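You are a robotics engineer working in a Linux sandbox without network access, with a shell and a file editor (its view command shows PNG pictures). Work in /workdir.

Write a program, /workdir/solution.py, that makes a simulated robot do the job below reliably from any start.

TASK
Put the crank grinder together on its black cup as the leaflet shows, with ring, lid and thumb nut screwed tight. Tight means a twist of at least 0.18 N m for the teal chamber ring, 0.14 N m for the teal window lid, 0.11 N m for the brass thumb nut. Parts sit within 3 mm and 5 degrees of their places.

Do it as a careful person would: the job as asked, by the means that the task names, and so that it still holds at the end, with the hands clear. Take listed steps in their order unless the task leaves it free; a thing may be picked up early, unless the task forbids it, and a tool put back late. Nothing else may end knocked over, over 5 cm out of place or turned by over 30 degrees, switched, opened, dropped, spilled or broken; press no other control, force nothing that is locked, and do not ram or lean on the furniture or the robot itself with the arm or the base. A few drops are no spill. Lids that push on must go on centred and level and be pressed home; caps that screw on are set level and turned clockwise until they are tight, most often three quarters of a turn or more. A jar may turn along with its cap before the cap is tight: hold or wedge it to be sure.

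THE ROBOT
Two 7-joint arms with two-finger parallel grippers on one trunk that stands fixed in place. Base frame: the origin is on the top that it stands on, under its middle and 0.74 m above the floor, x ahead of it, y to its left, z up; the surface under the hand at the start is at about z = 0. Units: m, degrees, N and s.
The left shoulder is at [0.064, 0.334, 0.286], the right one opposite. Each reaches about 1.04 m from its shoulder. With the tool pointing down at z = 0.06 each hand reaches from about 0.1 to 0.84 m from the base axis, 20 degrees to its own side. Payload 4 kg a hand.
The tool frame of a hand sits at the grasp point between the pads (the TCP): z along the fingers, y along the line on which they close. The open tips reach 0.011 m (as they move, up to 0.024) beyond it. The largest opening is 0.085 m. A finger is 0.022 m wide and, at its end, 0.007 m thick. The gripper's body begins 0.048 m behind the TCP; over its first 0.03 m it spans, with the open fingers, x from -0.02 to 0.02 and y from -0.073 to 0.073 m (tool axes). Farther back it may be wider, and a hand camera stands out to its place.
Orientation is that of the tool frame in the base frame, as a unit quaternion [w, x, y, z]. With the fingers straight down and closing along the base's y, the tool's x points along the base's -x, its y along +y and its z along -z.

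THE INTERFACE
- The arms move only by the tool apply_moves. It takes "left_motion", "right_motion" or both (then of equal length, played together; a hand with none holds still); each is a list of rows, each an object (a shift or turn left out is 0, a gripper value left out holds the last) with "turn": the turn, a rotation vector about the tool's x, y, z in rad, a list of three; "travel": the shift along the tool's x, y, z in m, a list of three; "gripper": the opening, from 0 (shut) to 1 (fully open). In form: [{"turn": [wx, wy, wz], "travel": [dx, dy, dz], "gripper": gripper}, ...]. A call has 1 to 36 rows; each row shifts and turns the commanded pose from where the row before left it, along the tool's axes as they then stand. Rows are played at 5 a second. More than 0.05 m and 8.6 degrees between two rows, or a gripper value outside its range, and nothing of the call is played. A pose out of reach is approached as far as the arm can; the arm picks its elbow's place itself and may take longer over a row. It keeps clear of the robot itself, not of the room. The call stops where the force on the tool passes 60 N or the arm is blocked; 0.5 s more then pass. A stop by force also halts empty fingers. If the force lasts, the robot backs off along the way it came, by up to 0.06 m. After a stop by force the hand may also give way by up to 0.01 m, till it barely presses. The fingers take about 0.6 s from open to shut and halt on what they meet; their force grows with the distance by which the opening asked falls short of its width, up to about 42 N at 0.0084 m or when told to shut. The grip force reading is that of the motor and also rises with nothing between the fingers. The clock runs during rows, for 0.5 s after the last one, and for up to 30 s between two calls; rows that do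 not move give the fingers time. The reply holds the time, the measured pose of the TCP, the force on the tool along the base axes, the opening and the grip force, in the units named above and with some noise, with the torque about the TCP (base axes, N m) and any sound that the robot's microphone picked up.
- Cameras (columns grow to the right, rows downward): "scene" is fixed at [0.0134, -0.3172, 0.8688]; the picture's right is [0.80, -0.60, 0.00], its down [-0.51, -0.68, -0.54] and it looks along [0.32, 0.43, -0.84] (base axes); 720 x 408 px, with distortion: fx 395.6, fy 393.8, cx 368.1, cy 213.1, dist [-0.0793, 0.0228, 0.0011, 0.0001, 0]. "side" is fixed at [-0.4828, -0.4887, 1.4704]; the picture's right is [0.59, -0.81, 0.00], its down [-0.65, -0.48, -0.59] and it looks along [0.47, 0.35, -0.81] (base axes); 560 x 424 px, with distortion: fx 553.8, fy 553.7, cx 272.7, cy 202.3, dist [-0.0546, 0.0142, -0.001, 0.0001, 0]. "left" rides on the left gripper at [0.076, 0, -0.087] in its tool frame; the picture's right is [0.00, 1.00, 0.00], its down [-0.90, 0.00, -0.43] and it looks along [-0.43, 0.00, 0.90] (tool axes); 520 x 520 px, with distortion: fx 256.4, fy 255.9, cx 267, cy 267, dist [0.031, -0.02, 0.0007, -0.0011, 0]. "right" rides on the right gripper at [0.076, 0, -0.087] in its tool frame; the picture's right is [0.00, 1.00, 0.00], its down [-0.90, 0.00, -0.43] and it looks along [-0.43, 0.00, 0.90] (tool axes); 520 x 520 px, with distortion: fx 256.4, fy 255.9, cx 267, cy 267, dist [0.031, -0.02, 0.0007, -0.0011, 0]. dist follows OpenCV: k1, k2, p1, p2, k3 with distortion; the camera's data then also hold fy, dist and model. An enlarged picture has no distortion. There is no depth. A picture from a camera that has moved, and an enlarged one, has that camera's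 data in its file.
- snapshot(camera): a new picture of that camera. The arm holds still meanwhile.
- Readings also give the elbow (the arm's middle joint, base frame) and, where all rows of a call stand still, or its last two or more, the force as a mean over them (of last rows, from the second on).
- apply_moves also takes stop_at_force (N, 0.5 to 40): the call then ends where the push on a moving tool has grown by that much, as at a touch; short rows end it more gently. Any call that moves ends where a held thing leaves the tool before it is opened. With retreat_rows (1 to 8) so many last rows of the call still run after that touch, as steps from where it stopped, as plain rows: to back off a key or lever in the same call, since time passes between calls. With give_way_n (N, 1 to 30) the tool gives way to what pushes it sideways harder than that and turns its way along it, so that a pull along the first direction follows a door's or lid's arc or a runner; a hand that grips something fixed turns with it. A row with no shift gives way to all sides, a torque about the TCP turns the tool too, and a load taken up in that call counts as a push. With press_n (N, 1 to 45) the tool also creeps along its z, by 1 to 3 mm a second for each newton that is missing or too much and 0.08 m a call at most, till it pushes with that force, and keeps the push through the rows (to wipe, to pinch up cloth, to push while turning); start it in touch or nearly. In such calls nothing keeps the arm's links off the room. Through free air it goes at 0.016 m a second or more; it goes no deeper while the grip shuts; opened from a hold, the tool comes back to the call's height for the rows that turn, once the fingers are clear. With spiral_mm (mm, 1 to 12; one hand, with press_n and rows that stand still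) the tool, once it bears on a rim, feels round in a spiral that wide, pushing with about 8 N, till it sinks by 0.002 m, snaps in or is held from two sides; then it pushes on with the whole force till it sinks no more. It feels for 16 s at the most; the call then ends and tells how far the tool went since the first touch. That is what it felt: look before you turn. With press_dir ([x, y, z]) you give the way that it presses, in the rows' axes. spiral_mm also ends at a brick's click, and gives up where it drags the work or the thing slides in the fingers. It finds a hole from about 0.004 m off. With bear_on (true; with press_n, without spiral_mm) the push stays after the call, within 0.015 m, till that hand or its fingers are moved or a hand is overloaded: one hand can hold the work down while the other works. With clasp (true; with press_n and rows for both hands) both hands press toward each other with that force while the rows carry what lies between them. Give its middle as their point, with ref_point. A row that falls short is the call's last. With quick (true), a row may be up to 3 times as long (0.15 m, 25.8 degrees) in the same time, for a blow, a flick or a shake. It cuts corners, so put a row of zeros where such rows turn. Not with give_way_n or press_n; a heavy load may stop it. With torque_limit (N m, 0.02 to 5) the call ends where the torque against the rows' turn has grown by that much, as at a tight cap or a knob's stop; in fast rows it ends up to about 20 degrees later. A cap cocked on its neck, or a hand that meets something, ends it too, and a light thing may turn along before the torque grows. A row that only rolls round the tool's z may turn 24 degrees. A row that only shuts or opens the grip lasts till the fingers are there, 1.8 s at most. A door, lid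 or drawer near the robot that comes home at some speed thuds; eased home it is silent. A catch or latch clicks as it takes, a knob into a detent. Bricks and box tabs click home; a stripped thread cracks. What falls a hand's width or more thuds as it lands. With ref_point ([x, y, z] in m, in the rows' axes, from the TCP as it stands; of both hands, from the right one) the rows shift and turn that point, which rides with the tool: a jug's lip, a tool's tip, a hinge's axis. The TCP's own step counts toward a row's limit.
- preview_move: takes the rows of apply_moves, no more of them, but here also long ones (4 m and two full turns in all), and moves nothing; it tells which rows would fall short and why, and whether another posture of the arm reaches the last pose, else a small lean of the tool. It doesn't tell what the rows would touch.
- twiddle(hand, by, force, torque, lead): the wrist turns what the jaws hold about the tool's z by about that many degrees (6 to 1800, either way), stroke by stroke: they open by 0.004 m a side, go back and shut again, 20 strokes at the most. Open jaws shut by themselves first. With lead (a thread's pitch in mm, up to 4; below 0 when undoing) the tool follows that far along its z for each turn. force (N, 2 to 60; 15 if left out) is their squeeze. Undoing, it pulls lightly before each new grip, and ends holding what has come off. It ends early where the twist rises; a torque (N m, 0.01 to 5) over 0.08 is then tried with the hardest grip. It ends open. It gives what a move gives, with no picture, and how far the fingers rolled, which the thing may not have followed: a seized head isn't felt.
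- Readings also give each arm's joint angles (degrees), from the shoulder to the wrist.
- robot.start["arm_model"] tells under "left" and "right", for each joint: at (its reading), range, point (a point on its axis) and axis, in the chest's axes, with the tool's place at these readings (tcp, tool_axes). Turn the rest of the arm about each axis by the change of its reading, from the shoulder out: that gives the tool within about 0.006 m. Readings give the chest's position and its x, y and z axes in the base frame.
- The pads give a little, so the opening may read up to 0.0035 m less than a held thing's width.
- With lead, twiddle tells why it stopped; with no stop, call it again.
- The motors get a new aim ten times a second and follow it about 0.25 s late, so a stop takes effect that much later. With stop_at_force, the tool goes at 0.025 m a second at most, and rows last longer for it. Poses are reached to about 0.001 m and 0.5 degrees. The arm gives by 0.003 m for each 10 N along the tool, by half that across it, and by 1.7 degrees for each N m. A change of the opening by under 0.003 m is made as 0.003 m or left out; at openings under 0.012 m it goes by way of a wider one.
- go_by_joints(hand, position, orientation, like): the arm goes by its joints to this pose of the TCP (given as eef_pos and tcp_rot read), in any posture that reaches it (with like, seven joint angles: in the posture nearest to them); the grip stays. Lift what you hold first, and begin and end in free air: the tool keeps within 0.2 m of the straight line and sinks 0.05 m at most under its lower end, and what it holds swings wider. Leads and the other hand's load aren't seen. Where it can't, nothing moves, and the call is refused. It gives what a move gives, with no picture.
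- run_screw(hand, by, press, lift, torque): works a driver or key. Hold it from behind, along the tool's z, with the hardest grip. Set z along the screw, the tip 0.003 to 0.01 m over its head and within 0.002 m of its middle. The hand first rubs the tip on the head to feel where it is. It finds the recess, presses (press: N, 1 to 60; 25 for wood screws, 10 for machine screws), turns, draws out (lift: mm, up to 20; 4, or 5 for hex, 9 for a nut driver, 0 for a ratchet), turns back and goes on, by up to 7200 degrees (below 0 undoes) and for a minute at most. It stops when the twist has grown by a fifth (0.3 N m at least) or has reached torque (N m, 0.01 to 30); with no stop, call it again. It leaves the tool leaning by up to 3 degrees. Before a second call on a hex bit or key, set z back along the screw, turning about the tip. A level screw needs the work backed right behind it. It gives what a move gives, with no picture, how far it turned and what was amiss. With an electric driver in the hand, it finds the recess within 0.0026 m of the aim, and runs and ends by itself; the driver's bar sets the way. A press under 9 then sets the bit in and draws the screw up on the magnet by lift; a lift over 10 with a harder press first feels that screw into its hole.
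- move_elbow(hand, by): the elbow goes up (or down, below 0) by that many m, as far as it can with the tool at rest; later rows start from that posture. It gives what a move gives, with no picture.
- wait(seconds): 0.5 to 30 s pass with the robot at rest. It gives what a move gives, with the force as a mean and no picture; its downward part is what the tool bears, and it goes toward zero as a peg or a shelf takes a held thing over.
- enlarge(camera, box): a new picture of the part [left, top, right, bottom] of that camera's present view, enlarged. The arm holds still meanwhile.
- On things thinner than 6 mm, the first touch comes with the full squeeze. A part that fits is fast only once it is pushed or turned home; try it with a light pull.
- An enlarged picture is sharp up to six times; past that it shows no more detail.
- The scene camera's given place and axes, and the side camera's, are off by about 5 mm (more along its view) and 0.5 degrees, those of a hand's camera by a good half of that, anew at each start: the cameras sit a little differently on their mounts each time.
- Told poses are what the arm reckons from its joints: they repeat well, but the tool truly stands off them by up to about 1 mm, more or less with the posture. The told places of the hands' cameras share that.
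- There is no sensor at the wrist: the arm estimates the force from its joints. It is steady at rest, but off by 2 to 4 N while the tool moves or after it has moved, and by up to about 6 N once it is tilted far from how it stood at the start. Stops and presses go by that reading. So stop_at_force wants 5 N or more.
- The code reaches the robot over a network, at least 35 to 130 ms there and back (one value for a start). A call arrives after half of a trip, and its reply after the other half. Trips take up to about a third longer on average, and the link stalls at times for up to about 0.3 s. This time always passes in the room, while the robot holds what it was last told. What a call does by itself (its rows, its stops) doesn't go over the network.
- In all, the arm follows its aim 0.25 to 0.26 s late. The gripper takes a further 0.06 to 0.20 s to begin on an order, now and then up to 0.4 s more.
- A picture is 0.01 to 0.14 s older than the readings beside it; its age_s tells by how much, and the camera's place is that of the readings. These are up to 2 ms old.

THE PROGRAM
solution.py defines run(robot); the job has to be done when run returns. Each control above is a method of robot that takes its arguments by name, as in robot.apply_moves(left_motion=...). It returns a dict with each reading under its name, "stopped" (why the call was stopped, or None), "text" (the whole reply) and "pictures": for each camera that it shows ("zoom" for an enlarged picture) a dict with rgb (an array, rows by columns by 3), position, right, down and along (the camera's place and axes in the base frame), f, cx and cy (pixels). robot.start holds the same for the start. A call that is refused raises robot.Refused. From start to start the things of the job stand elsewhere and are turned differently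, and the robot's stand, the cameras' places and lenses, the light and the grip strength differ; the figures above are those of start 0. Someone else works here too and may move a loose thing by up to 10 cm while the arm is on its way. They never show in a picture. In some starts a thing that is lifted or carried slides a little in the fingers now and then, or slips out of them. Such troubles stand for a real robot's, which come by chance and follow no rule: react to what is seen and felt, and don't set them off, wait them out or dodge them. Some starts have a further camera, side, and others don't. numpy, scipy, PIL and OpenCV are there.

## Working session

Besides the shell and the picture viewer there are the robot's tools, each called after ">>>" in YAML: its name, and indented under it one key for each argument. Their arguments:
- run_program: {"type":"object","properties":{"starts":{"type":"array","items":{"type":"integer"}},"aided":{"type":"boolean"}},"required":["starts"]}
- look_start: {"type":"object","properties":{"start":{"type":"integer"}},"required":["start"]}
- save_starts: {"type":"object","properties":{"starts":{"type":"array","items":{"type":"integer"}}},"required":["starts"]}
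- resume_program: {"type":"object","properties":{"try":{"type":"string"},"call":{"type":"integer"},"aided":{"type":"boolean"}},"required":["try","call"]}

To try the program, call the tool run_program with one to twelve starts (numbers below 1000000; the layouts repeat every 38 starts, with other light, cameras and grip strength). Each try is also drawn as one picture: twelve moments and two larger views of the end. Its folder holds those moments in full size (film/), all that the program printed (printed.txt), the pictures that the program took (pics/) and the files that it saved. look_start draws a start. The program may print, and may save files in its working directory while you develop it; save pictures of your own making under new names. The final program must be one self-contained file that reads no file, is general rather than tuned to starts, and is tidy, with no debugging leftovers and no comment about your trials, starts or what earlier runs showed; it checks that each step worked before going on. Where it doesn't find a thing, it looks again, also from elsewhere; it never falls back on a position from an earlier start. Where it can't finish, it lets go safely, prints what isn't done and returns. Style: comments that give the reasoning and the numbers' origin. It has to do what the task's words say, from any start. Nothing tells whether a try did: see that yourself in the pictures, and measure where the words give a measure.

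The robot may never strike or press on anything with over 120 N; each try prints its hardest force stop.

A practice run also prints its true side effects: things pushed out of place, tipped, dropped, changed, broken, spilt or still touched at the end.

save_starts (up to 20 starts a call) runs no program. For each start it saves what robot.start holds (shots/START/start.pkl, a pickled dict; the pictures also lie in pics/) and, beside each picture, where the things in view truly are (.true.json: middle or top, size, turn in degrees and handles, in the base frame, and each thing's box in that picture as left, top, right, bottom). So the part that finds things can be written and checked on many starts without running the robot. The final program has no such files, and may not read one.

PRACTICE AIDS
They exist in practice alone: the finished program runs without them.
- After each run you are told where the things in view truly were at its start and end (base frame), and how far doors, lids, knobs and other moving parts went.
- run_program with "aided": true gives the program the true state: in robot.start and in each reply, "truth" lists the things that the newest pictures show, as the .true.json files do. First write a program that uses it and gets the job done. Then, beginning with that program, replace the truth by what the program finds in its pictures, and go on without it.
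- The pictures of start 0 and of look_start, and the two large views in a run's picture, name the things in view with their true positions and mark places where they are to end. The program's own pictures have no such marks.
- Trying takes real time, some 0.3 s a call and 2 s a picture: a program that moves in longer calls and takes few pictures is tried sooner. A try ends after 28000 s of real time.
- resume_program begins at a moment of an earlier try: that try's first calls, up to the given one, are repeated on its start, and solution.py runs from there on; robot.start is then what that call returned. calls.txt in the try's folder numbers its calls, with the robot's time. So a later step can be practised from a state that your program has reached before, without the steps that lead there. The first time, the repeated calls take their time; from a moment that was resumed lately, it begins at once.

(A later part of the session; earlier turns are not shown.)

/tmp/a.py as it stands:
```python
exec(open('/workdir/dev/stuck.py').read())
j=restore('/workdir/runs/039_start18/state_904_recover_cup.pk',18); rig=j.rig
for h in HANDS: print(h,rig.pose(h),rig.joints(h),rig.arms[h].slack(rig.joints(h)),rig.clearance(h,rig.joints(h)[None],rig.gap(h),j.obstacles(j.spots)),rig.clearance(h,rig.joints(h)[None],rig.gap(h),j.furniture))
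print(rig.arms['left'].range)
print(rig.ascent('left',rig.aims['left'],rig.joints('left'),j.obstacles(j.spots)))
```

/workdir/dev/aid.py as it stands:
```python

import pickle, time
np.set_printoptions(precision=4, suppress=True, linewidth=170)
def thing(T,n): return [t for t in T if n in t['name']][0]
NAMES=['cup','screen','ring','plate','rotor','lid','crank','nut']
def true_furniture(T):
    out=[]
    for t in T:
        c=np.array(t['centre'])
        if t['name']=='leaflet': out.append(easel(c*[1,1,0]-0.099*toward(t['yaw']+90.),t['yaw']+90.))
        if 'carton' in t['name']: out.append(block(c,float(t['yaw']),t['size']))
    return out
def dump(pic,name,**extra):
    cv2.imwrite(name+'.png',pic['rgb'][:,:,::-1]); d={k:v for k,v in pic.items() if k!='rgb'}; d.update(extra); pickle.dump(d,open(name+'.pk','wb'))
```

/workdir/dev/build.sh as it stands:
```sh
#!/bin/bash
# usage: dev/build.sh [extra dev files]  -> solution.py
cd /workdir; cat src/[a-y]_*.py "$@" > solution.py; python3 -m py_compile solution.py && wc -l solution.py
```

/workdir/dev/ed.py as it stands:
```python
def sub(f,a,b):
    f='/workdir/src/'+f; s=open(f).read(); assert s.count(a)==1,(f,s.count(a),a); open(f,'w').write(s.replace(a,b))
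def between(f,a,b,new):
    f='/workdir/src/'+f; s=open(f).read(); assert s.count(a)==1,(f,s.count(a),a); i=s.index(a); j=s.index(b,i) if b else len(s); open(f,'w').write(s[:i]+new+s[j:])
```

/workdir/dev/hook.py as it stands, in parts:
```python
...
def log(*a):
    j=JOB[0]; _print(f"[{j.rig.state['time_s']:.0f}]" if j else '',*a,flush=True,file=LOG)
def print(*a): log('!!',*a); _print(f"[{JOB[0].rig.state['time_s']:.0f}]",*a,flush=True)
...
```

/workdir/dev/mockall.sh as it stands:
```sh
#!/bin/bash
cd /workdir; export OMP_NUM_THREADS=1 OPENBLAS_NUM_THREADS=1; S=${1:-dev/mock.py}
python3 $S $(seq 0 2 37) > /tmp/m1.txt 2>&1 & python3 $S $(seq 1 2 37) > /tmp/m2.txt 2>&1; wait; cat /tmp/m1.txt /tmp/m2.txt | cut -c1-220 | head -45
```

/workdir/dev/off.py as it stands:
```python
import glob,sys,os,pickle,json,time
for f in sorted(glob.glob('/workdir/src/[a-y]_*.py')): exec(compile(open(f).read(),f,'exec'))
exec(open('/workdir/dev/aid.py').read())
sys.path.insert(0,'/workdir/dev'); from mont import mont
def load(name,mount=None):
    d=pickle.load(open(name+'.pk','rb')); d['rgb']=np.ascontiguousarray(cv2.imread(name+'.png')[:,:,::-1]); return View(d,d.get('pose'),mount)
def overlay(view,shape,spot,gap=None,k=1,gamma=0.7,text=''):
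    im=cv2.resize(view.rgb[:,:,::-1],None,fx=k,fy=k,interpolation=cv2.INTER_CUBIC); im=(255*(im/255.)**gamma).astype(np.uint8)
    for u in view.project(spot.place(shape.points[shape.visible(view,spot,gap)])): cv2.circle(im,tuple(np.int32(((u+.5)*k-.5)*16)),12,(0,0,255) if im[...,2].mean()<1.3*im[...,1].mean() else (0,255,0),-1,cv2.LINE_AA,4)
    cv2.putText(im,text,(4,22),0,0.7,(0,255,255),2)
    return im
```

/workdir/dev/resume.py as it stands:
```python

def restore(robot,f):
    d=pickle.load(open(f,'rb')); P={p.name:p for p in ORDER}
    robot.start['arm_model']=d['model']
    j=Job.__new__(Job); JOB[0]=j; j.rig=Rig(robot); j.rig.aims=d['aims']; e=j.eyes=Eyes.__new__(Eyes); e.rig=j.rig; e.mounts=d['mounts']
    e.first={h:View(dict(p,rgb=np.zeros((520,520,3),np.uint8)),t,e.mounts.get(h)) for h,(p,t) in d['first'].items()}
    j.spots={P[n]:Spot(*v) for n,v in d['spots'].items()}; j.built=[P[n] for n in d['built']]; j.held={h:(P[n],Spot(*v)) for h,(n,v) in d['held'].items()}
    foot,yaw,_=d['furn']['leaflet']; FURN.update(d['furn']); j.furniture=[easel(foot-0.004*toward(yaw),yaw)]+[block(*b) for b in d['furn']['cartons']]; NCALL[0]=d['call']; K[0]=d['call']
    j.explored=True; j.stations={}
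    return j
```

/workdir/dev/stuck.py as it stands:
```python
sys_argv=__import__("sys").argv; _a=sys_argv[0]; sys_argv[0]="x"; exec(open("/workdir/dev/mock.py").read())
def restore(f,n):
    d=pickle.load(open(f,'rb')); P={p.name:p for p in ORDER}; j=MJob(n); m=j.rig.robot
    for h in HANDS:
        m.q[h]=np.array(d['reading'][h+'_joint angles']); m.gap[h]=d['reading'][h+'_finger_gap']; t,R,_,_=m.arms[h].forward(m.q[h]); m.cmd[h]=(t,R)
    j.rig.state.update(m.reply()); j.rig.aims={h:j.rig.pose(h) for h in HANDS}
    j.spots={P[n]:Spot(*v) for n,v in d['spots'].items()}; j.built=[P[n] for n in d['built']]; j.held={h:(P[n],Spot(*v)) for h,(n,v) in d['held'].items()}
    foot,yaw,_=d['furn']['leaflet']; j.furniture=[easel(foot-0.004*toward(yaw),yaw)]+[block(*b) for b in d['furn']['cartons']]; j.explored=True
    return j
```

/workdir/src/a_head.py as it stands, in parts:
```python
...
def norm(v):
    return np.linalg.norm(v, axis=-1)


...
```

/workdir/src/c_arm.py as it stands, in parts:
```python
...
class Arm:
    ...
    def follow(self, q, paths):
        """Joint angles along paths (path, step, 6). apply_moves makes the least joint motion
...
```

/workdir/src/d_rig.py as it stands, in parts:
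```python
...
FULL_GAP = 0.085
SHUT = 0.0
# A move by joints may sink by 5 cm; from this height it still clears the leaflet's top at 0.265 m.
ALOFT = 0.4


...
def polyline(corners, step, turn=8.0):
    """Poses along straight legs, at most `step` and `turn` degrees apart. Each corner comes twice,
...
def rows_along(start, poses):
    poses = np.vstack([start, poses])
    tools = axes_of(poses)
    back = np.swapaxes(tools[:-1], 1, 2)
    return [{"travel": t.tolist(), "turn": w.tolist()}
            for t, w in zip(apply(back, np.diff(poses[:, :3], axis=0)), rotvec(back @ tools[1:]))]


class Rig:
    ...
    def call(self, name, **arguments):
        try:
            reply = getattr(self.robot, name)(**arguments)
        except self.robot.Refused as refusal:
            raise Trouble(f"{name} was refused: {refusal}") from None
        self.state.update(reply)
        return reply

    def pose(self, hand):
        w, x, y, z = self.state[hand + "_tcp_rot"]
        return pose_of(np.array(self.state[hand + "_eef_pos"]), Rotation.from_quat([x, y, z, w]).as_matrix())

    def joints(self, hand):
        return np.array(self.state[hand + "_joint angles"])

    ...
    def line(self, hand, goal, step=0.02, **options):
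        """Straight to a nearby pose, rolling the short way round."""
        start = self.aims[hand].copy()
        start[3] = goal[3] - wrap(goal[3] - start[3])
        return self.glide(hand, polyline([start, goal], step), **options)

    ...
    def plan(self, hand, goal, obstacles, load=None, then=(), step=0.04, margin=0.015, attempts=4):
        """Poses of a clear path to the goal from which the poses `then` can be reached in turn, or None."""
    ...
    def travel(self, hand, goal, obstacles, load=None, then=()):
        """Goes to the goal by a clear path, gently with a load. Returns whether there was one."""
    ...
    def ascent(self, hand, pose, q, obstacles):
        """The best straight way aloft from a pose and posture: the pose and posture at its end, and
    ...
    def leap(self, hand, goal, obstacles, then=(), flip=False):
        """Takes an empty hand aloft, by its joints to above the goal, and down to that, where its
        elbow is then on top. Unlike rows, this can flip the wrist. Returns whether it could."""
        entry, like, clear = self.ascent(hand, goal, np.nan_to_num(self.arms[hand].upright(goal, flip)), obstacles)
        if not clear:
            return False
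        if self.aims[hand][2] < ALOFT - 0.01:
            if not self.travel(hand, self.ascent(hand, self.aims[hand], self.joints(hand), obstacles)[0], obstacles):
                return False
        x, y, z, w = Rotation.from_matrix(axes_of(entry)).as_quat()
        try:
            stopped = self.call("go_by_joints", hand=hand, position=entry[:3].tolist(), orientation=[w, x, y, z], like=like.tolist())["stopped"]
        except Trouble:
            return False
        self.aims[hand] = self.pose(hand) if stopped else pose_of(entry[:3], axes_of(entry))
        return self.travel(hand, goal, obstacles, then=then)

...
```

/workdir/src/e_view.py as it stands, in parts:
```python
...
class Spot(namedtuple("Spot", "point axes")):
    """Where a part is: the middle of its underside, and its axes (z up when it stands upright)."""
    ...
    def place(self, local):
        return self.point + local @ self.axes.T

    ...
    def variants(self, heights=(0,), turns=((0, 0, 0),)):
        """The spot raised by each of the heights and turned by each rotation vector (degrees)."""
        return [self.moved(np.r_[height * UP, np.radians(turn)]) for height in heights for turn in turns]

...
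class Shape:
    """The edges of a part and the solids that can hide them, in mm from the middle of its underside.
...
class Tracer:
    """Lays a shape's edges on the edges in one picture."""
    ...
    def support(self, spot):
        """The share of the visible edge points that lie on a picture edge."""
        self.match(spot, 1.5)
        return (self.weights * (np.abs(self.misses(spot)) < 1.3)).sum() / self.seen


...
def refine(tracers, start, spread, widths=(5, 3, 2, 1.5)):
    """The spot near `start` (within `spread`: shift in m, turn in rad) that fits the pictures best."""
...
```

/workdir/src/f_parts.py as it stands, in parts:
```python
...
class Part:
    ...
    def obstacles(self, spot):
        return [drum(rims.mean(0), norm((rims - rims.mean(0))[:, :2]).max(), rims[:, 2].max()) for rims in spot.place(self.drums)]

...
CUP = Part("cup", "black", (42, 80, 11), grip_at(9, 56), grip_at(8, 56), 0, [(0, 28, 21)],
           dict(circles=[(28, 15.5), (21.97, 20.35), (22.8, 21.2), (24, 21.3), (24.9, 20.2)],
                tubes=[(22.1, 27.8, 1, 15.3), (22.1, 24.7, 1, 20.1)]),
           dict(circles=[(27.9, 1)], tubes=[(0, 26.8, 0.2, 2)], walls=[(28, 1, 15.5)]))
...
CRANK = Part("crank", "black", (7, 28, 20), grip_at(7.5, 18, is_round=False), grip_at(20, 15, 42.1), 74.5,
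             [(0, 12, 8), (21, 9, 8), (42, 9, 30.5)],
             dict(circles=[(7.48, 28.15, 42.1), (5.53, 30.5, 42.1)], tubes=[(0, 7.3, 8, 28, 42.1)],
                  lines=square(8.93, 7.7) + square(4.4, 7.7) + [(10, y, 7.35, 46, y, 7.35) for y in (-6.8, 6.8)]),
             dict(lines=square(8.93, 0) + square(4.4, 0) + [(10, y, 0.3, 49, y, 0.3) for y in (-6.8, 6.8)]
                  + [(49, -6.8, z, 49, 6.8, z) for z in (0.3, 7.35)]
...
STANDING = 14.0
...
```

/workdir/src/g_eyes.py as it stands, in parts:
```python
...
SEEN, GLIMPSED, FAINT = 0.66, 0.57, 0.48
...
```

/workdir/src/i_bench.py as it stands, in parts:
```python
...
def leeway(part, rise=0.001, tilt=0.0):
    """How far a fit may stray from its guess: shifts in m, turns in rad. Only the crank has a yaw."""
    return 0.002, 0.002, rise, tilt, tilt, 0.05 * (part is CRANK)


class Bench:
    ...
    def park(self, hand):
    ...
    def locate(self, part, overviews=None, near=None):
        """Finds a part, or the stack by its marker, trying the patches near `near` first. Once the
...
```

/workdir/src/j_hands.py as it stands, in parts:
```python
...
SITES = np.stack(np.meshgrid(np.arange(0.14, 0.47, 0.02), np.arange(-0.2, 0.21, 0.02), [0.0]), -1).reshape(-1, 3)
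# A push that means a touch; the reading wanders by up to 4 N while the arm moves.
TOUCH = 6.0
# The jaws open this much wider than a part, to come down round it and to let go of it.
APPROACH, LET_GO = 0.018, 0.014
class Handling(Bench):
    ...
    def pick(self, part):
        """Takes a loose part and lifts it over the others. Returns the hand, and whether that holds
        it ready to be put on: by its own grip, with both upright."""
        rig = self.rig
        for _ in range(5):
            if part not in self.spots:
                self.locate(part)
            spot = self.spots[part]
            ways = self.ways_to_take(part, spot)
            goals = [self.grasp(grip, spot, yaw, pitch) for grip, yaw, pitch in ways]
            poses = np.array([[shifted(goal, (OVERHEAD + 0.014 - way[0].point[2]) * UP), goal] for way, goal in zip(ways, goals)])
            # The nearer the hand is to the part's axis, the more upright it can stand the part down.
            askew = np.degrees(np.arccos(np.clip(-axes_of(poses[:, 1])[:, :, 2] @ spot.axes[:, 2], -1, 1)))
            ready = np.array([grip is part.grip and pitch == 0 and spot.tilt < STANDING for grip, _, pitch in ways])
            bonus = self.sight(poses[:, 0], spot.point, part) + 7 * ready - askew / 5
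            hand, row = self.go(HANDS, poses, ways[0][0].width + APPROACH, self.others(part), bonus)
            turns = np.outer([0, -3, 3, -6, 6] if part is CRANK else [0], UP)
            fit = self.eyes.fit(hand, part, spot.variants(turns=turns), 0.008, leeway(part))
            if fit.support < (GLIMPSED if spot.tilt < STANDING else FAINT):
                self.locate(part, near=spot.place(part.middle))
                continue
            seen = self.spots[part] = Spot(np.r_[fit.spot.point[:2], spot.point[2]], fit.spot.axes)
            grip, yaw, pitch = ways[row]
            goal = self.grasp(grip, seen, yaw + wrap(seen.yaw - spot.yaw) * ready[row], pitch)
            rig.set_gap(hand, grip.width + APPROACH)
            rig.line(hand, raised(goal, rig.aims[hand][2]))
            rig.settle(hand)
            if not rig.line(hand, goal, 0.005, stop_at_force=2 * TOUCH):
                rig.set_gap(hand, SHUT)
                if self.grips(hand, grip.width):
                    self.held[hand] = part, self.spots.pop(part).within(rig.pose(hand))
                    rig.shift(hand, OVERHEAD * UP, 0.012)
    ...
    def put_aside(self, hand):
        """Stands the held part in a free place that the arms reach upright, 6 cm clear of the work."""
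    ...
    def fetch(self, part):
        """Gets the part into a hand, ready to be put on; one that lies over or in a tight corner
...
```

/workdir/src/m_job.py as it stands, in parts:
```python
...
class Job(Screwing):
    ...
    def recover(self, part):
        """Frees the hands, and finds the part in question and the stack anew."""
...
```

```bash
cd /workdir && cat >> /tmp/a.py <<'E'
top=rig.ascent('left',rig.aims['left'],rig.joints('left'),j.obstacles(j.spots))[0]
print(rig.plan('left',top,j.obstacles(j.spots)) is not None)
path=np.vstack([rig.aims['left'],polyline([rig.aims['left'],top],0.02)])
print(rig.arms['left'].follow(rig.joints('left'),path[None])[0][:6].round())
j.park('left'); print('parked')
E
python3 /tmp/a.py 2>&1 | tail -12; sed -n 895,916p runs/039_start18/calls.txt
```

```text
 [-175.  175.]
 [-117.  117.]
 [-175.  175.]]
(array([  0.4407,   0.0842,   0.4   , -89.8455, -63.811 ,   0.2849]), array([-42.6424,  22.9466, -51.4216, 103.1737, 128.3474, -65.7821, -71.4808]), np.True_)
True
[[-45.  80. -58. 135. 101.  -3.   4.]
 [-42.  71. -54. 135. 103. -13.  -1.]
 [-41.  65. -52. 134. 107. -18.  -9.]
 [-40.  60. -51. 133. 110. -22. -15.]
 [-40.  55. -51. 132. 113. -26. -21.]
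 [-40.  51. -50. 131. 115. -30. -26.]]
parked
895 1678.8 s apply_moves
896 1682.3 s apply_moves
897 1683.9 s apply_moves
898 1685.9 s apply_moves
899 1687.0 s apply_moves
900 1688.4 s apply_moves
901 1689.6 s apply_moves
902 1691.2 s wait
903 1692.0 s apply_moves
904 1692.9 s apply_moves
905 1695.1 s wait
906 1695.9 s apply_moves
907 1696.7 s apply_moves
908 1698.9 s wait
909 1699.7 s apply_moves
910 1700.6 s apply_moves
911 1702.7 s wait
912 1703.6 s apply_moves
913 1704.4 s apply_moves
914 1713.9 s wait
915 1714.8 s apply_moves
916 1715.6 s apply_moves
```

```bash
cd /workdir && cat > /tmp/b.py <<'E'
exec(open('/workdir/dev/off.py').read())
ims=[]
top=dict(circles=[(28, 15.5), (21.97, 20.35), (22.8, 21.2), (24, 21.3), (24.9, 20.2)],tubes=[(22.1, 27.8, 1, 15.3), (22.1, 24.7, 1, 20.1)])
rest=dict(circles=[(27.9, 1),(27,0),(27.9,3.3)], tubes=[(0, 26.8, 0.2, 2)], walls=[(28, 1, 15.5)])
S=Shape(**{k:top.get(k,[])+rest.get(k,[]) for k in {**top,**rest}})
for n in ('v089','v095','v098'):
    n=glob.glob('/workdir/runs/039_start9/'+n+'*.pk')[0][:-3]; d=pickle.load(open(n+'.pk','rb')); v=load(n,d['mount']); sp=Spot(*d['spot'])
    out=[]
    for sh in (CUP.whole,S):
        t=Tracer(v,sh,d['gap']); s=refine([t],sp,leeway(CUP,0.001,0.03)); out.append(round(t.support(s),2))
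    print(out); ims.append(overlay(v,S,s,d['gap'],gamma=0.5))
cv2.imwrite('/tmp/m.png',np.hstack(ims))
E
python3 /tmp/b.py
```

```text
[np.float32(0.85), np.float32(0.86)]
[np.float32(0.37), np.float32(0.35)]
[np.float32(0.44), np.float32(0.42)]
```

View /tmp/m.png

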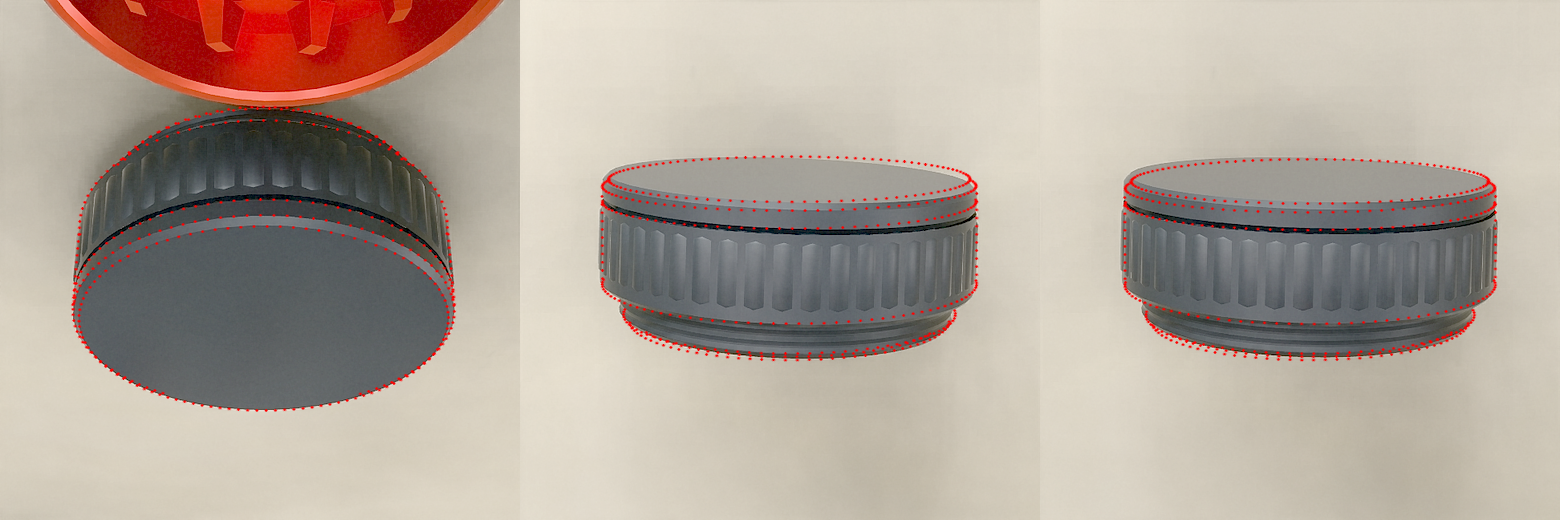

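```bash
cd /workdir && python3 - <<'E'
import sys; sys.path.insert(0,'dev')
from ed import *
sub('i_bench.py','''    """How far a fit may stray from its guess: shifts in m, turns in rad. Only the crank has a yaw."""
    return 0.002, 0.002, rise, tilt, tilt, 0.05 * (part is CRANK)''','''    """How far a fit may stray from its guess: shifts in m, turns in rad. Of standing parts only the crank has a yaw."""
    return 0.002, 0.002, rise, tilt, tilt, 0.05 if part is CRANK else tilt''')
sub('j_hands.py','''        rig = self.rig
        for _ in range(5):
            if part not in self.spots:''','''        rig, confirmed = self.rig, False
        for _ in range(5):
            if part not in self.spots:''')
sub('j_hands.py','''            fit = self.eyes.fit(hand, part, spot.variants(turns=turns), 0.008, leeway(part))
            if fit.support < (GLIMPSED if spot.tilt < STANDING else FAINT):
                self.locate(part, near=spot.place(part.middle))
                continue
            seen = self.spots[part] = Spot(np.r_[fit.spot.point[:2], spot.point[2]], fit.spot.axes)
            grip, yaw, pitch = ways[row]
''','''            lies = spot.tilt >= STANDING
            fit = self.eyes.fit(hand, part, spot.variants(turns=turns), 0.008, leeway(part, tilt=0.03 * lies))
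            if fit.support >= (FAINT if lies else GLIMPSED):
                self.spots[part] = Spot(np.r_[fit.spot.point[:2], spot.point[2]], fit.spot.axes)
            elif not confirmed:
                # If a search finds it in the same place, its edges are just too faint from here.
                self.locate(part, near=spot.place(part.middle))
                confirmed = norm(self.spots[part].place(part.middle) - spot.place(part.middle)) < 0.003
                continue
            seen, (grip, yaw, pitch), confirmed = self.spots[part], ways[row], False
''')
sub('d_rig.py','''        if self.aims[hand][2] < ALOFT - 0.01:
            if not self.travel(hand, self.ascent(hand, self.aims[hand], self.joints(hand), obstacles)[0], obstacles):
                return False
''','''        if self.aims[hand][2] < ALOFT - 0.01:
            top = self.ascent(hand, self.aims[hand], self.joints(hand), obstacles)[0]
            # With a straight wrist no plan holds, so from there the hand feels its way up.
            if not self.travel(hand, top, obstacles):
                self.line(hand, top, 0.01, stop_at_force=2 * TOUCH)
            if self.pose(hand)[2] < ALOFT - 0.03:
                return False
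''')
sub('j_hands.py','''# A push that means a touch; the reading wanders by up to 4 N while the arm moves.
TOUCH = 6.0
''','')
sub('d_rig.py','''SHUT = 0.0
''','''SHUT = 0.0
# A push that means a touch; the reading wanders by up to 4 N while the arm moves.
TOUCH = 6.0
''')
E
cat > dev/e14.py <<'E'
def _run(robot):
    j=restore(robot,'/workdir/runs/039_start18/state_901_recover_cup.pk'); rig=j.rig
    _pv=rig.reachable
    def pv(hand,start,poses):
        picked = poses[np.unique(np.linspace(0, len(poses) - 1, 36).round().astype(int))]
        t=rig.call("preview_move", **{hand + "_motion": rows_along(start, picked)})["text"]; log('PV',t[:300]); return "every row is in reach" in t
    rig.reachable=pv
    j.recover(CUP); print(rig.pose('left'),rig.joints('left'))
    j.put_aside(j.fetch(CUP)); print('ok',j.spots[CUP].tilt)
E
dev/build.sh dev/aid.py dev/hook.py dev/resume.py dev/e14.py
```

```text
2171 solution.py
```

>>> resume_program:
  try: "039_start18"
  call: 901
  aided: true

```text
start 18: the program ran to its end; ended at 1769 s after 32 calls; force stops 0; side effects: none; picture: runs/040_start18/film.png
truly, at the start (base frame, m): black catch cup middle [0.361, 0.056, 0.011], turned 123.0 degrees; gold sifting screen middle [0.423, 0.249, 0.006], turned 6.0 degrees; red toothed plate middle [0.356, -0.057, 0.008], turned 116.0 degrees; purple rotor middle [0.482, -0.055, 0.021], turned -34.0 degrees; grinder crank middle [0.287, -0.244, 0.015], turned 150.0 degrees; teal chamber ring middle [0.382, -0.228, 0.017], turned 65.0 degrees; teal window lid middle [0.453, 0.342, 0.011], turned 124.0 degrees; brass thumb nut middle [0.46, 0.154, 0.006], turned 47.0 degrees; leaflet middle [0.661, 0.118, 0.133], turned -86.0 degrees; stock carton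 middle [0.4, 0.53, 0.045], turned -93.0 degrees; stock carton middle [0.4, -0.47, 0.045], turned -87.0 degrees
truly, at the end (base frame, m): black catch cup middle [0.288, 0.045, 0.011], turned -118.0 degrees; gold sifting screen middle [0.423, 0.249, 0.006], turned 6.0 degrees; red toothed plate middle [0.3, -0.04, 0.008], turned -174.0 degrees; purple rotor middle [0.24, 0.06, 0.021], turned 28.0 degrees; grinder crank middle [0.19, -0.062, 0.015], turned 121.0 degrees; teal chamber ring middle [0.382, -0.228, 0.017], turned 65.0 degrees; teal window lid middle [0.421, -0.04, 0.011], turned -121.0 degrees; brass thumb nut middle [0.32, -0.141, 0.006], turned 25.0 degrees; leaflet middle [0.661, 0.118, 0.133], turned -86.0 degrees; stock carton middle [0.4, 0.53, 0.045], turned -93.0 degrees
[1734] [   0.3281    0.0655    0.1018 -120.0445   21.5921  -12.4733] [ 31.5  44.5 -46.8 107.1  51.7  72.   14.8]
 and rig.travel(hand, goal, way, load, list(poses[row, 1:])):
                    ~~~~~~~~~~^^^^^^^^^^^^^^^^^^^^^^^^^^^^^^^^^^^^^^^^^^^^^
  File "solution.py", line 479, in travel
    stopped = self.glide(hand, np.vstack([path, path[-1], path[-1]]))
  File "solution.py", line 347, in glide
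    return self.play(hand, rows_along(self.aims[hand], poses), **options)
           ~~~~~~~~~^^^^^^^^^^^^^^^^^^^^^^^^^^^^^^^^^^^^^^^^^^^^^^^^^^^^^
  File "solution.py", line 337, in play
    raise Trouble("the part has slipped out of the fingers")
<run_path>.Trouble: the part has slipped out of the fingers

[1769] END calls 933 real 60 cpu 10
```

```bash
cd /workdir; cut -c1-260 runs/040_start18/log.txt | head -24
```

```text
[1690] ## recover ['cup'] call 901
[1690] # let_go []
[1716] PV every row is in reach
[1718] # locate ['cup']
[1718] PV every row is in reach
[1722]   go left [0.339 0.05  0.3   0.    0.229 0.115] q [ 18  16 -35  92   9  75 -55]
[1722] # examine ['cup', [0.349, 0.102, 0.0]]
[1722] PV every row is in reach
[1724]   go left [ 0.349  0.102  0.111  0.    -0.229 -0.115] q [ 17  28 -28 117  20  40 -58]
[1724] PV every row is in reach
[1730]   go left [  0.349   0.102   0.111 179.771  -0.114   0.229] q [ -8  50 -75 116  56  62  86]
[1730] PV every row is in reach
[1734]   go left [   0.328    0.066    0.102 -120.045   21.592  -12.473] q [ 32  44 -47 107  52  72  15]
[1734]  lying x903_cup su 0.88 at [348.9 101.2   9.8] tilt 180 cpu 7 true 
[1734] !! [   0.3281    0.0655    0.1018 -120.0445   21.5921  -12.4733] [ 31.5  44.5 -46.8 107.1  51.7  72.   14.8]
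[1734] # pick ['cup']
[1734] PV every row is in reach
[1748] PV every row is in reach
[1756]   go right [  0.359   0.098   0.078 151.928  25.648  47.662] q [  8  76 -53  69   2  72 111]
[1756]  fit v904_cup r su 0.90 at [349.6 101.   21.6] tilt 179.7
[1763]   gap right 54.7 N 34.5 True
[1765] # put_aside ['right']
[1765]  fit v905_cup r su 0.90 at [349.1 100.6  68. ] tilt 179.6 true-err [ 0.1 -0.4 19. ] t180
[1765] PV every row is in reach
```

```bash
cd /workdir && dev/mockall.sh; dev/build.sh; awk 'length>130' solution.py | wc -l; awk 'length>120' solution.py | wc -l; python3 - <<'E'
import ast,re
src=open('/workdir/solution.py').read(); t=ast.parse(src)
names=set()
for n in ast.walk(t):
    if isinstance(n,(ast.FunctionDef,ast.ClassDef)): names.add(n.name)
    if isinstance(n,ast.alias): names.add(n.asname or n.name)
for n in t.body:
    if isinstance(n,ast.Assign):
        for x in ast.walk(n.targets[0]):
            if isinstance(x,ast.Name): names.add(x.id)
print([n for n in names if len(re.findall(r'\b'+re.escape(n)+r'\b',src))<2])
E
```

```text
0ok 2ok 4ok 6ok 8ok 10ok 12ok 14ok 16ok 18ok 20ok 22ok 24ok 26ok 28ok 30ok 32ok 34ok 36ok 1ok 3ok 5ok 7ok 9ok 11ok 13ok 15ok 17ok 19ok 21ok 23ok 25ok 27ok 29ok 31ok 33ok 35ok 37ok 
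2053 solution.py
20
52
['run']
```

```bash
cd /workdir && dev/build.sh dev/aid.py dev/hook.py
```

```text
2152 solution.py
```

>>> run_program:
  starts: [117,119,120,122,124,125,126,128,129,131,133,134]

```text
start 117: the program ran to its end; ended at 1160 s after 701 calls; force stops 0; side effects: none; picture: runs/041_start117/film.png
truly, at the start (base frame, m): black catch cup middle [0.162, 0.245, 0.011], turned -84.0 degrees; gold sifting screen middle [0.505, 0.154, 0.006], turned -18.0 degrees; red toothed plate middle [0.387, -0.276, 0.008], turned 122.0 degrees; purple rotor middle [0.391, 0.085, 0.021], turned -7.0 degrees; grinder crank middle [0.388, 0.016, 0.015], turned 129.0 degrees; teal chamber ring middle [0.402, -0.168, 0.017], turned 150.0 degrees; teal window lid middle [0.381, 0.397, 0.011], turned 172.0 degrees; brass thumb nut middle [0.28, 0.032, 0.006], turned 60.0 degrees; stock carton middle [0.4, 0.53, 0.045], turned -93.0 degrees; leaflet middle [0.688, 0.081, 0.133], turned -89.0 degrees
truly, at the end (base frame, m): black catch cup middle [0.27, -0.105, 0.011], turned -74.0 degrees; gold sifting screen middle [0.271, -0.105, 0.023], turned 58.0 degrees; red toothed plate middle [0.27, -0.106, 0.053], turned 135.0 degrees; purple rotor middle [0.271, -0.106, 0.073], turned -178.0 degrees; grinder crank middle [0.251, -0.107, 0.089], turned -178.0 degrees; teal chamber ring middle [0.27, -0.105, 0.033], turned 97.0 degrees; teal window lid middle [0.27, -0.105, 0.056], turned -53.0 degrees; brass thumb nut middle [0.271, -0.106, 0.088], turned -108.0 degrees; stock carton middle [0.4, -0.47, 0.045], turned -87.0 degrees; stock carton middle [0.4, 0.53, 0.045], turned -93.0 degrees
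[1160] The grinder is assembled and its three threads are tight.
[1160] END calls 701 real 1655 cpu 56

start 119: the program ran to its end; ended at 977 s after 572 calls; force stops 0; side effects: none; picture: runs/041_start119/film.png
truly, at the start (base frame, m): black catch cup middle [0.385, -0.177, 0.011], turned -174.0 degrees; gold sifting screen middle [0.478, 0.066, 0.006], turned 59.0 degrees; red toothed plate middle [0.202, -0.327, 0.008], turned 116.0 degrees; purple rotor middle [0.432, 0.256, 0.021], turned -113.0 degrees; grinder crank middle [0.473, -0.093, 0.015], turned -126.0 degrees; teal chamber ring middle [0.28, 0.16, 0.017], turned -60.0 degrees; teal window lid middle [0.531, 0.327, 0.011], turned 73.0 degrees; brass thumb nut middle [0.388, 0.026, 0.006], turned 28.0 degrees; stock carton middle [0.4, -0.47, 0.045], turned -87.0 degrees; leaflet middle [0.715, 0.017, 0.133], turned -89.0 degrees
truly, at the end (base frame, m): black catch cup middle [0.384, -0.179, 0.011], turned 86.0 degrees; gold sifting screen middle [0.384, -0.179, 0.023], turned 22.0 degrees; red toothed plate middle [0.384, -0.178, 0.053], turned 172.0 degrees; purple rotor middle [0.383, -0.178, 0.073], turned 2.0 degrees; grinder crank middle [0.384, -0.158, 0.089], turned 88.0 degrees; teal chamber ring middle [0.384, -0.179, 0.033], turned 2.0 degrees; teal window lid middle [0.384, -0.179, 0.056], turned 79.0 degrees; brass thumb nut middle [0.383, -0.178, 0.088], turned -56.0 degrees; stock carton middle [0.4, -0.47, 0.045], turned -87.0 degrees; stock carton middle [0.4, 0.53, 0.045], turned -93.0 degrees
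[976] The grinder is assembled and its three threads are tight.
[976] END calls 572 real 1423 cpu 50

start 120: the program ran to its end; ended at 1029 s after 631 calls; force stops 0; side effects: none; picture: runs/041_start120/film.png
truly, at the start (base frame, m): black catch cup middle [0.525, 0.265, 0.011], turned -20.0 degrees; gold sifting screen middle [0.495, 0.183, 0.006], turned 14.0 degrees; red toothed plate middle [0.34, -0.228, 0.008], turned 17.0 degrees; purple rotor middle [0.539, 0.114, 0.021], turned -86.0 degrees; grinder crank middle [0.489, -0.134, 0.015], turned 151.0 degrees; teal chamber ring middle [0.532, -0.05, 0.017], turned -140.0 degrees; teal window lid middle [0.429, 0.009, 0.011], turned -93.0 degrees; brass thumb nut middle [0.473, -0.232, 0.006], turned -76.0 degrees; leaflet middle [0.696, -0.104, 0.133], turned -90.0 degrees; stock carton middle [0.4, 0.43, 0.045], turned -93.0 degrees
truly, at the end (base frame, m): black catch cup middle [0.345, 0.057, 0.011], turned 33.0 degrees; gold sifting screen middle [0.345, 0.057, 0.023], turned -17.0 degrees; red toothed plate middle [0.345, 0.057, 0.053], turned 29.0 degrees; purple rotor middle [0.345, 0.057, 0.073], turned -58.0 degrees; grinder crank middle [0.328, 0.046, 0.089], turned -149.0 degrees; teal chamber ring middle [0.345, 0.057, 0.033], turned -171.0 degrees; teal window lid middle [0.345, 0.057, 0.056], turned -88.0 degrees; brass thumb nut middle [0.345, 0.057, 0.088], turned -5.0 degrees; stock carton middle [0.4, 0.43, 0.045], turned -93.0 degrees; stock carton middle [0.4, -0.57, 0.045], turned -87.0 degrees
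[62] Calibrating on the ring failed: this is not the ring.
[92] Calibrating on the ring failed: this is not the ring.
[1029] The grinder is assembled and its three threads are tight.
[1029] END calls 631 real 1575 cpu 57

start 122: the program ran to its end; ended at 1388 s after 812 calls; force stops 0; side effects: none; picture: runs/041_start122/film.png
truly, at the start (base frame, m): black catch cup middle [0.223, 0.028, 0.011], turned 87.0 degrees; gold sifting screen middle [0.366, 0.313, 0.006], turned 1.0 degrees; red toothed plate middle [0.133, -0.2, 0.008], turned 11.0 degrees; purple rotor middle [0.376, 0.12, 0.021], turned 138.0 degrees; grinder crank middle [0.264, -0.232, 0.015], turned -91.0 degrees; teal chamber ring middle [0.272, 0.117, 0.017], turned -62.0 degrees; teal window lid middle [0.235, 0.339, 0.011], turned 78.0 degrees; brass thumb nut middle [0.151, 0.041, 0.006], turned -148.0 degrees; leaflet middle [0.535, -0.036, 0.133], turned -91.0 degrees; stock carton middle [0.25, -0.42, 0.045], turned -87.0 degrees
truly, at the end (base frame, m): black catch cup middle [0.334, -0.095, 0.011], turned -156.0 degrees; gold sifting screen middle [0.334, -0.095, 0.023], turned -88.0 degrees; red toothed plate middle [0.334, -0.095, 0.053], turned -136.0 degrees; purple rotor middle [0.334, -0.095, 0.073], turned 39.0 degrees; grinder crank middle [0.321, -0.08, 0.089], turned 128.0 degrees; teal chamber ring middle [0.334, -0.095, 0.033], turned -133.0 degrees; teal window lid middle [0.334, -0.095, 0.056], turned 170.0 degrees; brass thumb nut middle [0.334, -0.095, 0.088], turned 99.0 degrees; stock carton middle [0.25, -0.42, 0.045], turned -87.0 degrees; stock carton middle [0.25, 0.58, 0.045], turned -93.0 degrees
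[64] Calibrating on the lid failed: this is not the lid.
[448] At the ring: the part has slipped out of the fingers.
[599] At the plate: the part has slipped out of the fingers.
[1388] The grinder is assembled and its three threads are tight.
[1388] END calls 812 real 1892 cpu 80

start 124: the program ran to its end; ended at 1186 s after 729 calls; force stops 0; side effects: none; picture: runs/041_start124/film.png
truly, at the start (base frame, m): black catch cup middle [0.327, 0.126, 0.011], turned 133.0 degrees; gold sifting screen middle [0.293, 0.292, 0.006], turned 4.0 degrees; red toothed plate middle [0.22, -0.331, 0.008], turned -179.0 degrees; purple rotor middle [0.269, -0.021, 0.021], turned -151.0 degrees; grinder crank middle [0.238, -0.094, 0.015], turned -148.0 degrees; teal chamber ring middle [0.292, -0.167, 0.017], turned -95.0 degrees; teal window lid middle [0.163, 0.243, 0.011], turned -37.0 degrees; brass thumb nut middle [0.16, 0.029, 0.006], turned -7.0 degrees; leaflet middle [0.564, 0.01, 0.133], turned -90.0 degrees; stock carton middle [0.25, 0.48, 0.045], turned -93.0 degrees
truly, at the end (base frame, m): black catch cup middle [0.339, 0.123, 0.011], turned 1.0 degrees; gold sifting screen middle [0.339, 0.123, 0.023], turned 72.0 degrees; red toothed plate middle [0.338, 0.122, 0.053], turned -171.0 degrees; purple rotor middle [0.339, 0.122, 0.073], turned -171.0 degrees; grinder crank middle [0.342, 0.102, 0.089], turned -82.0 degrees; teal chamber ring middle [0.339, 0.123, 0.033], turned -131.0 degrees; teal window lid middle [0.339, 0.123, 0.056], turned 42.0 degrees; brass thumb nut middle [0.339, 0.122, 0.088], turned -88.0 degrees; stock carton middle [0.25, 0.48, 0.045], turned -93.0 degrees; stock carton middle [0.25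, -0.52, 0.045], turned -87.0 degrees
[98] Calibrating on the ring failed: this is not the ring.
[101] Calibrating on the lid failed: this is not the lid.
[1186] The grinder is assembled and its three threads are tight.
[1186] END calls 729 real 1743 cpu 59

start 125: the program ran to its end; ended at 1208 s after 736 calls; force stops 0; side effects: none; picture: runs/041_start125/film.png
truly, at the start (base frame, m): black catch cup middle [0.5, -0.148, 0.011], turned -30.0 degrees; gold sifting screen middle [0.427, -0.002, 0.006], turned 40.0 degrees; red toothed plate middle [0.21, -0.254, 0.008], turned -15.0 degrees; purple rotor middle [0.544, -0.02, 0.021], turned -130.0 degrees; grinder crank middle [0.438, 0.133, 0.015], turned 24.0 degrees; teal chamber ring middle [0.544, 0.078, 0.017], turned 150.0 degrees; teal window lid middle [0.402, 0.246, 0.011], turned -139.0 degrees; brass thumb nut middle [0.302, -0.104, 0.006], turned -107.0 degrees; stock carton middle [0.4, -0.47, 0.045], turned -87.0 degrees; leaflet middle [0.707, 0.1, 0.133], turned -91.0 degrees
truly, at the end (base frame, m): black catch cup middle [0.342, 0.066, 0.011], turned -147.0 degrees; gold sifting screen middle [0.342, 0.066, 0.023], turned 77.0 degrees; red toothed plate middle [0.342, 0.066, 0.053], turned -15.0 degrees; purple rotor middle [0.342, 0.066, 0.073], turned -64.0 degrees; grinder crank middle [0.323, 0.057, 0.089], turned -155.0 degrees; teal chamber ring middle [0.342, 0.066, 0.033], turned -150.0 degrees; teal window lid middle [0.342, 0.066, 0.056], turned -37.0 degrees; brass thumb nut middle [0.342, 0.066, 0.088], turned 78.0 degrees; stock carton middle [0.4, -0.47, 0.045], turned -87.0 degrees; stock carton middle [0.4, 0.53, 0.045], turned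 -93.0 degrees
[68] Calibrating on the cup failed: this is not the cup.
[102] Calibrating on the cup failed: this is not the cup.
[1208] The grinder is assembled and its three threads are tight.
[1208] END calls 736 real 1793 cpu 62

start 126: the program ran to its end; ended at 1287 s after 752 calls; force stops 0; side effects: none; picture: runs/041_start126/film.png
truly, at the start (base frame, m): black catch cup middle [0.418, -0.022, 0.011], turned 151.0 degrees; gold sifting screen middle [0.178, 0.269, 0.006], turned -121.0 degrees; red toothed plate middle [0.262, -0.316, 0.008], turned 0.0 degrees; purple rotor middle [0.506, 0.185, 0.021], turned -33.0 degrees; grinder crank middle [0.401, -0.273, 0.015], turned 170.0 degrees; teal chamber ring middle [0.427, -0.114, 0.017], turned -51.0 degrees; teal window lid middle [0.362, 0.216, 0.011], turned -134.0 degrees; brass thumb nut middle [0.499, -0.148, 0.006], turned -140.0 degrees; stock carton middle [0.4, -0.47, 0.045], turned -87.0 degrees; leaflet middle [0.683, 0.162, 0.133], turned -84.0 degrees
truly, at the end (base frame, m): black catch cup middle [0.419, -0.037, 0.011], turned 38.0 degrees; gold sifting screen middle [0.419, -0.037, 0.023], turned -146.0 degrees; red toothed plate middle [0.419, -0.038, 0.053], turned -5.0 degrees; purple rotor middle [0.419, -0.038, 0.073], turned 102.0 degrees; grinder crank middle [0.399, -0.043, 0.089], turned -168.0 degrees; teal chamber ring middle [0.419, -0.037, 0.033], turned -79.0 degrees; teal window lid middle [0.419, -0.037, 0.056], turned -43.0 degrees; brass thumb nut middle [0.419, -0.038, 0.088], turned -134.0 degrees; stock carton middle [0.4, -0.47, 0.045], turned -87.0 degrees; stock carton middle [0.4, 0.53, 0.045], turned -93.0 degrees
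[224] At the screen: the part has slipped out of the fingers.
[817] At the crank: the part has slipped out of the fingers.
[1287] The grinder is assembled and its three threads are tight.
[1287] END calls 752 real 1700 cpu 100

start 128: the program ran to its end; ended at 1249 s after 799 calls; force stops 0; side effects: none; picture: runs/041_start128/film.png
truly, at the start (base frame, m): black catch cup middle [0.389, -0.225, 0.011], turned 87.0 degrees; gold sifting screen middle [0.344, 0.26, 0.006], turned -7.0 degrees; red toothed plate middle [0.281, 0.032, 0.008], turned -175.0 degrees; purple rotor middle [0.462, -0.015, 0.021], turned 43.0 degrees; grinder crank middle [0.383, 0.057, 0.015], turned -11.0 degrees; teal chamber ring middle [0.481, -0.247, 0.017], turned 131.0 degrees; teal window lid middle [0.46, 0.204, 0.011], turned -146.0 degrees; brass thumb nut middle [0.201, -0.333, 0.006], turned -102.0 degrees; stock carton middle [0.4, -0.47, 0.045], turned -87.0 degrees; leaflet middle [0.699, 0.03, 0.133], turned -90.0 degrees
truly, at the end (base frame, m): black catch cup middle [0.361, -0.065, 0.011], turned -110.0 degrees; gold sifting screen middle [0.361, -0.064, 0.023], turned 27.0 degrees; red toothed plate middle [0.361, -0.065, 0.053], turned -98.0 degrees; purple rotor middle [0.362, -0.064, 0.073], turned 140.0 degrees; grinder crank middle [0.346, -0.051, 0.089], turned 139.0 degrees; teal chamber ring middle [0.361, -0.065, 0.033], turned -145.0 degrees; teal window lid middle [0.361, -0.065, 0.056], turned -62.0 degrees; brass thumb nut middle [0.362, -0.064, 0.088], turned -141.0 degrees; stock carton middle [0.4, -0.47, 0.045], turned -87.0 degrees; stock carton middle [0.4, 0.53, 0.045], turned -93.0 degrees
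[65] Calibrating on the plate failed: this is not the plate.
[69] Calibrating on the ring failed: this is not the ring.
[76] Calibrating on the lid failed: this is not the lid.
[115] Calibrating on the plate failed: this is not the plate.
[1249] The grinder is assembled and its three threads are tight.
[1249] END calls 799 real 1862 cpu 60

start 129: the program ran to its end; ended at 1101 s after 693 calls; force stops 0; side effects: none; picture: runs/041_start129/film.png
truly, at the start (base frame, m): black catch cup middle [0.313, 0.148, 0.011], turned 158.0 degrees; gold sifting screen middle [0.227, 0.379, 0.006], turned -5.0 degrees; red toothed plate middle [0.37, -0.075, 0.008], turned 77.0 degrees; purple rotor middle [0.399, 0.198, 0.021], turned 151.0 degrees; grinder crank middle [0.275, -0.072, 0.015], turned 147.0 degrees; teal chamber ring middle [0.209, 0.031, 0.017], turned 51.0 degrees; teal window lid middle [0.414, 0.063, 0.011], turned -105.0 degrees; brass thumb nut middle [0.394, 0.138, 0.006], turned 46.0 degrees; leaflet middle [0.583, 0.17, 0.133], turned -90.0 degrees; stock carton middle [0.3, -0.37, 0.045], turned -87.0 degrees
truly, at the end (base frame, m): black catch cup middle [0.351, 0.055, 0.011], turned 2.0 degrees; gold sifting screen middle [0.35, 0.056, 0.023], turned 134.0 degrees; red toothed plate middle [0.35, 0.055, 0.053], turned 80.0 degrees; purple rotor middle [0.35, 0.055, 0.073], turned 95.0 degrees; grinder crank middle [0.348, 0.075, 0.089], turned 93.0 degrees; teal chamber ring middle [0.351, 0.055, 0.033], turned 9.0 degrees; teal window lid middle [0.351, 0.055, 0.056], turned -174.0 degrees; brass thumb nut middle [0.35, 0.055, 0.088], turned -83.0 degrees; stock carton middle [0.3, -0.37, 0.045],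 turned -87.0 degrees; stock carton middle [0.3, 0.63, 0.045], turned -93.0 degrees
[75] Calibrating on the ring failed: this is not the ring.
[82] Calibrating on the lid failed: this is not the lid.
[1101] The grinder is assembled and its three threads are tight.
[1101] END calls 693 real 1579 cpu 61

start 131: the program ran to its end; ended at 1270 s after 813 calls; force stops 0; side effects: none; picture: runs/041_start131/film.png
truly, at the start (base frame, m): black catch cup middle [0.38, -0.141, 0.011], turned 20.0 degrees; gold sifting screen middle [0.331, 0.248, 0.006], turned -180.0 degrees; red toothed plate middle [0.167, -0.209, 0.008], turned 45.0 degrees; purple rotor middle [0.282, 0.364, 0.021], turned -129.0 degrees; grinder crank middle [0.259, -0.152, 0.015], turned 178.0 degrees; teal chamber ring middle [0.162, -0.04, 0.017], turned 113.0 degrees; teal window lid middle [0.24, 0.113, 0.011], turned -83.0 degrees; brass thumb nut middle [0.29, -0.086, 0.006], turned 113.0 degrees; leaflet middle [0.582, 0.145, 0.133], turned -95.0 degrees; stock carton middle [0.3, -0.37, 0.045], turned -87.0 degrees
truly, at the end (base frame, m): black catch cup middle [0.365, -0.138, 0.011], turned 53.0 degrees; gold sifting screen middle [0.365, -0.138, 0.023], turned 24.0 degrees; red toothed plate middle [0.365, -0.138, 0.053], turned 115.0 degrees; purple rotor middle [0.365, -0.139, 0.073], turned 87.0 degrees; grinder crank middle [0.367, -0.118, 0.089], turned 85.0 degrees; teal chamber ring middle [0.365, -0.138, 0.033], turned 164.0 degrees; teal window lid middle [0.365, -0.138, 0.056], turned 68.0 degrees; brass thumb nut middle [0.365, -0.139, 0.088], turned -11.0 degrees; stock carton middle [0.3, -0.37, 0.045], turned -87.0 degrees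; stock carton middle [0.3, 0.63, 0.045], turned -93.0 degrees
[79] Calibrating on the ring failed: this is not the ring.
[657] At the lid: the stack has shifted in the fingers.
[1270] The grinder is assembled and its three threads are tight.
[1270] END calls 813 real 1863 cpu 64

start 133: the program ran to its end; ended at 1102 s after 670 calls; force stops 0; side effects: none; picture: runs/041_start133/film.png
truly, at the start (base frame, m): black catch cup middle [0.205, 0.241, 0.011], turned 140.0 degrees; gold sifting screen middle [0.149, 0.117, 0.006], turned 170.0 degrees; red toothed plate middle [0.318, -0.261, 0.008], turned -110.0 degrees; purple rotor middle [0.372, 0.017, 0.021], turned 22.0 degrees; grinder crank middle [0.201, -0.158, 0.015], turned -180.0 degrees; teal chamber ring middle [0.239, -0.045, 0.017], turned -167.0 degrees; teal window lid middle [0.375, -0.15, 0.011], turned -6.0 degrees; brass thumb nut middle [0.327, 0.08, 0.006], turned -112.0 degrees; leaflet middle [0.55, -0.029, 0.133], turned -92.0 degrees; stock carton middle [0.25, 0.48, 0.045], turned -93.0 degrees
truly, at the end (base frame, m): black catch cup middle [0.328, 0.158, 0.011], turned -4.0 degrees; gold sifting screen middle [0.328, 0.158, 0.023], turned -171.0 degrees; red toothed plate middle [0.328, 0.158, 0.053], turned -66.0 degrees; purple rotor middle [0.329, 0.158, 0.073], turned -174.0 degrees; grinder crank middle [0.33, 0.137, 0.089], turned -87.0 degrees; teal chamber ring middle [0.328, 0.158, 0.033], turned -103.0 degrees; teal window lid middle [0.328, 0.158, 0.056], turned 41.0 degrees; brass thumb nut middle [0.329, 0.158, 0.088], turned 28.0 degrees; stock carton middle [0.25, 0.48, 0.045], turned -93.0 degrees; stock carton middle [0.25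, -0.52, 0.045], turned -87.0 degrees
[1102] The grinder is assembled and its three threads are tight.
[1102] END calls 670 real 1543 cpu 68

start 134: the program ran to its end; ended at 1131 s after 655 calls; force stops 0; side effects: none; picture: runs/041_start134/film.png
truly, at the start (base frame, m): black catch cup middle [0.448, -0.04, 0.011], turned 113.0 degrees; gold sifting screen middle [0.245, 0.283, 0.006], turned 13.0 degrees; red toothed plate middle [0.212, -0.229, 0.008], turned 117.0 degrees; purple rotor middle [0.285, 0.076, 0.021], turned -56.0 degrees; grinder crank middle [0.426, -0.2, 0.015], turned 127.0 degrees; teal chamber ring middle [0.176, -0.021, 0.017], turned 111.0 degrees; teal window lid middle [0.428, 0.286, 0.011], turned -78.0 degrees; brass thumb nut middle [0.417, 0.095, 0.006], turned 130.0 degrees; leaflet middle [0.61, 0.103, 0.133], turned -91.0 degrees; stock carton middle [0.3, -0.42, 0.045], turned -87.0 degrees
truly, at the end (base frame, m): black catch cup middle [0.449, -0.052, 0.011], turned 49.0 degrees; gold sifting screen middle [0.449, -0.052, 0.023], turned 45.0 degrees; red toothed plate middle [0.449, -0.052, 0.053], turned 140.0 degrees; purple rotor middle [0.448, -0.052, 0.073], turned -87.0 degrees; grinder crank middle [0.428, -0.054, 0.089], turned -174.0 degrees; teal chamber ring middle [0.449, -0.052, 0.033], turned -133.0 degrees; teal window lid middle [0.449, -0.052, 0.056], turned -52.0 degrees; brass thumb nut middle [0.448, -0.052, 0.088], turned 152.0 degrees; stock carton middle [0.3, -0.42, 0.045], turned -87.0 degrees; stock carton middle [0.3, 0.58, 0.045], turned -93.0 degrees
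[482] At the lid: the part has slipped out of the fingers.
[535] At the lid: the part has slipped out of the fingers.
[1131] The grinder is assembled and its three threads are tight.
[1131] END calls 655 real 1532 cpu 72
```

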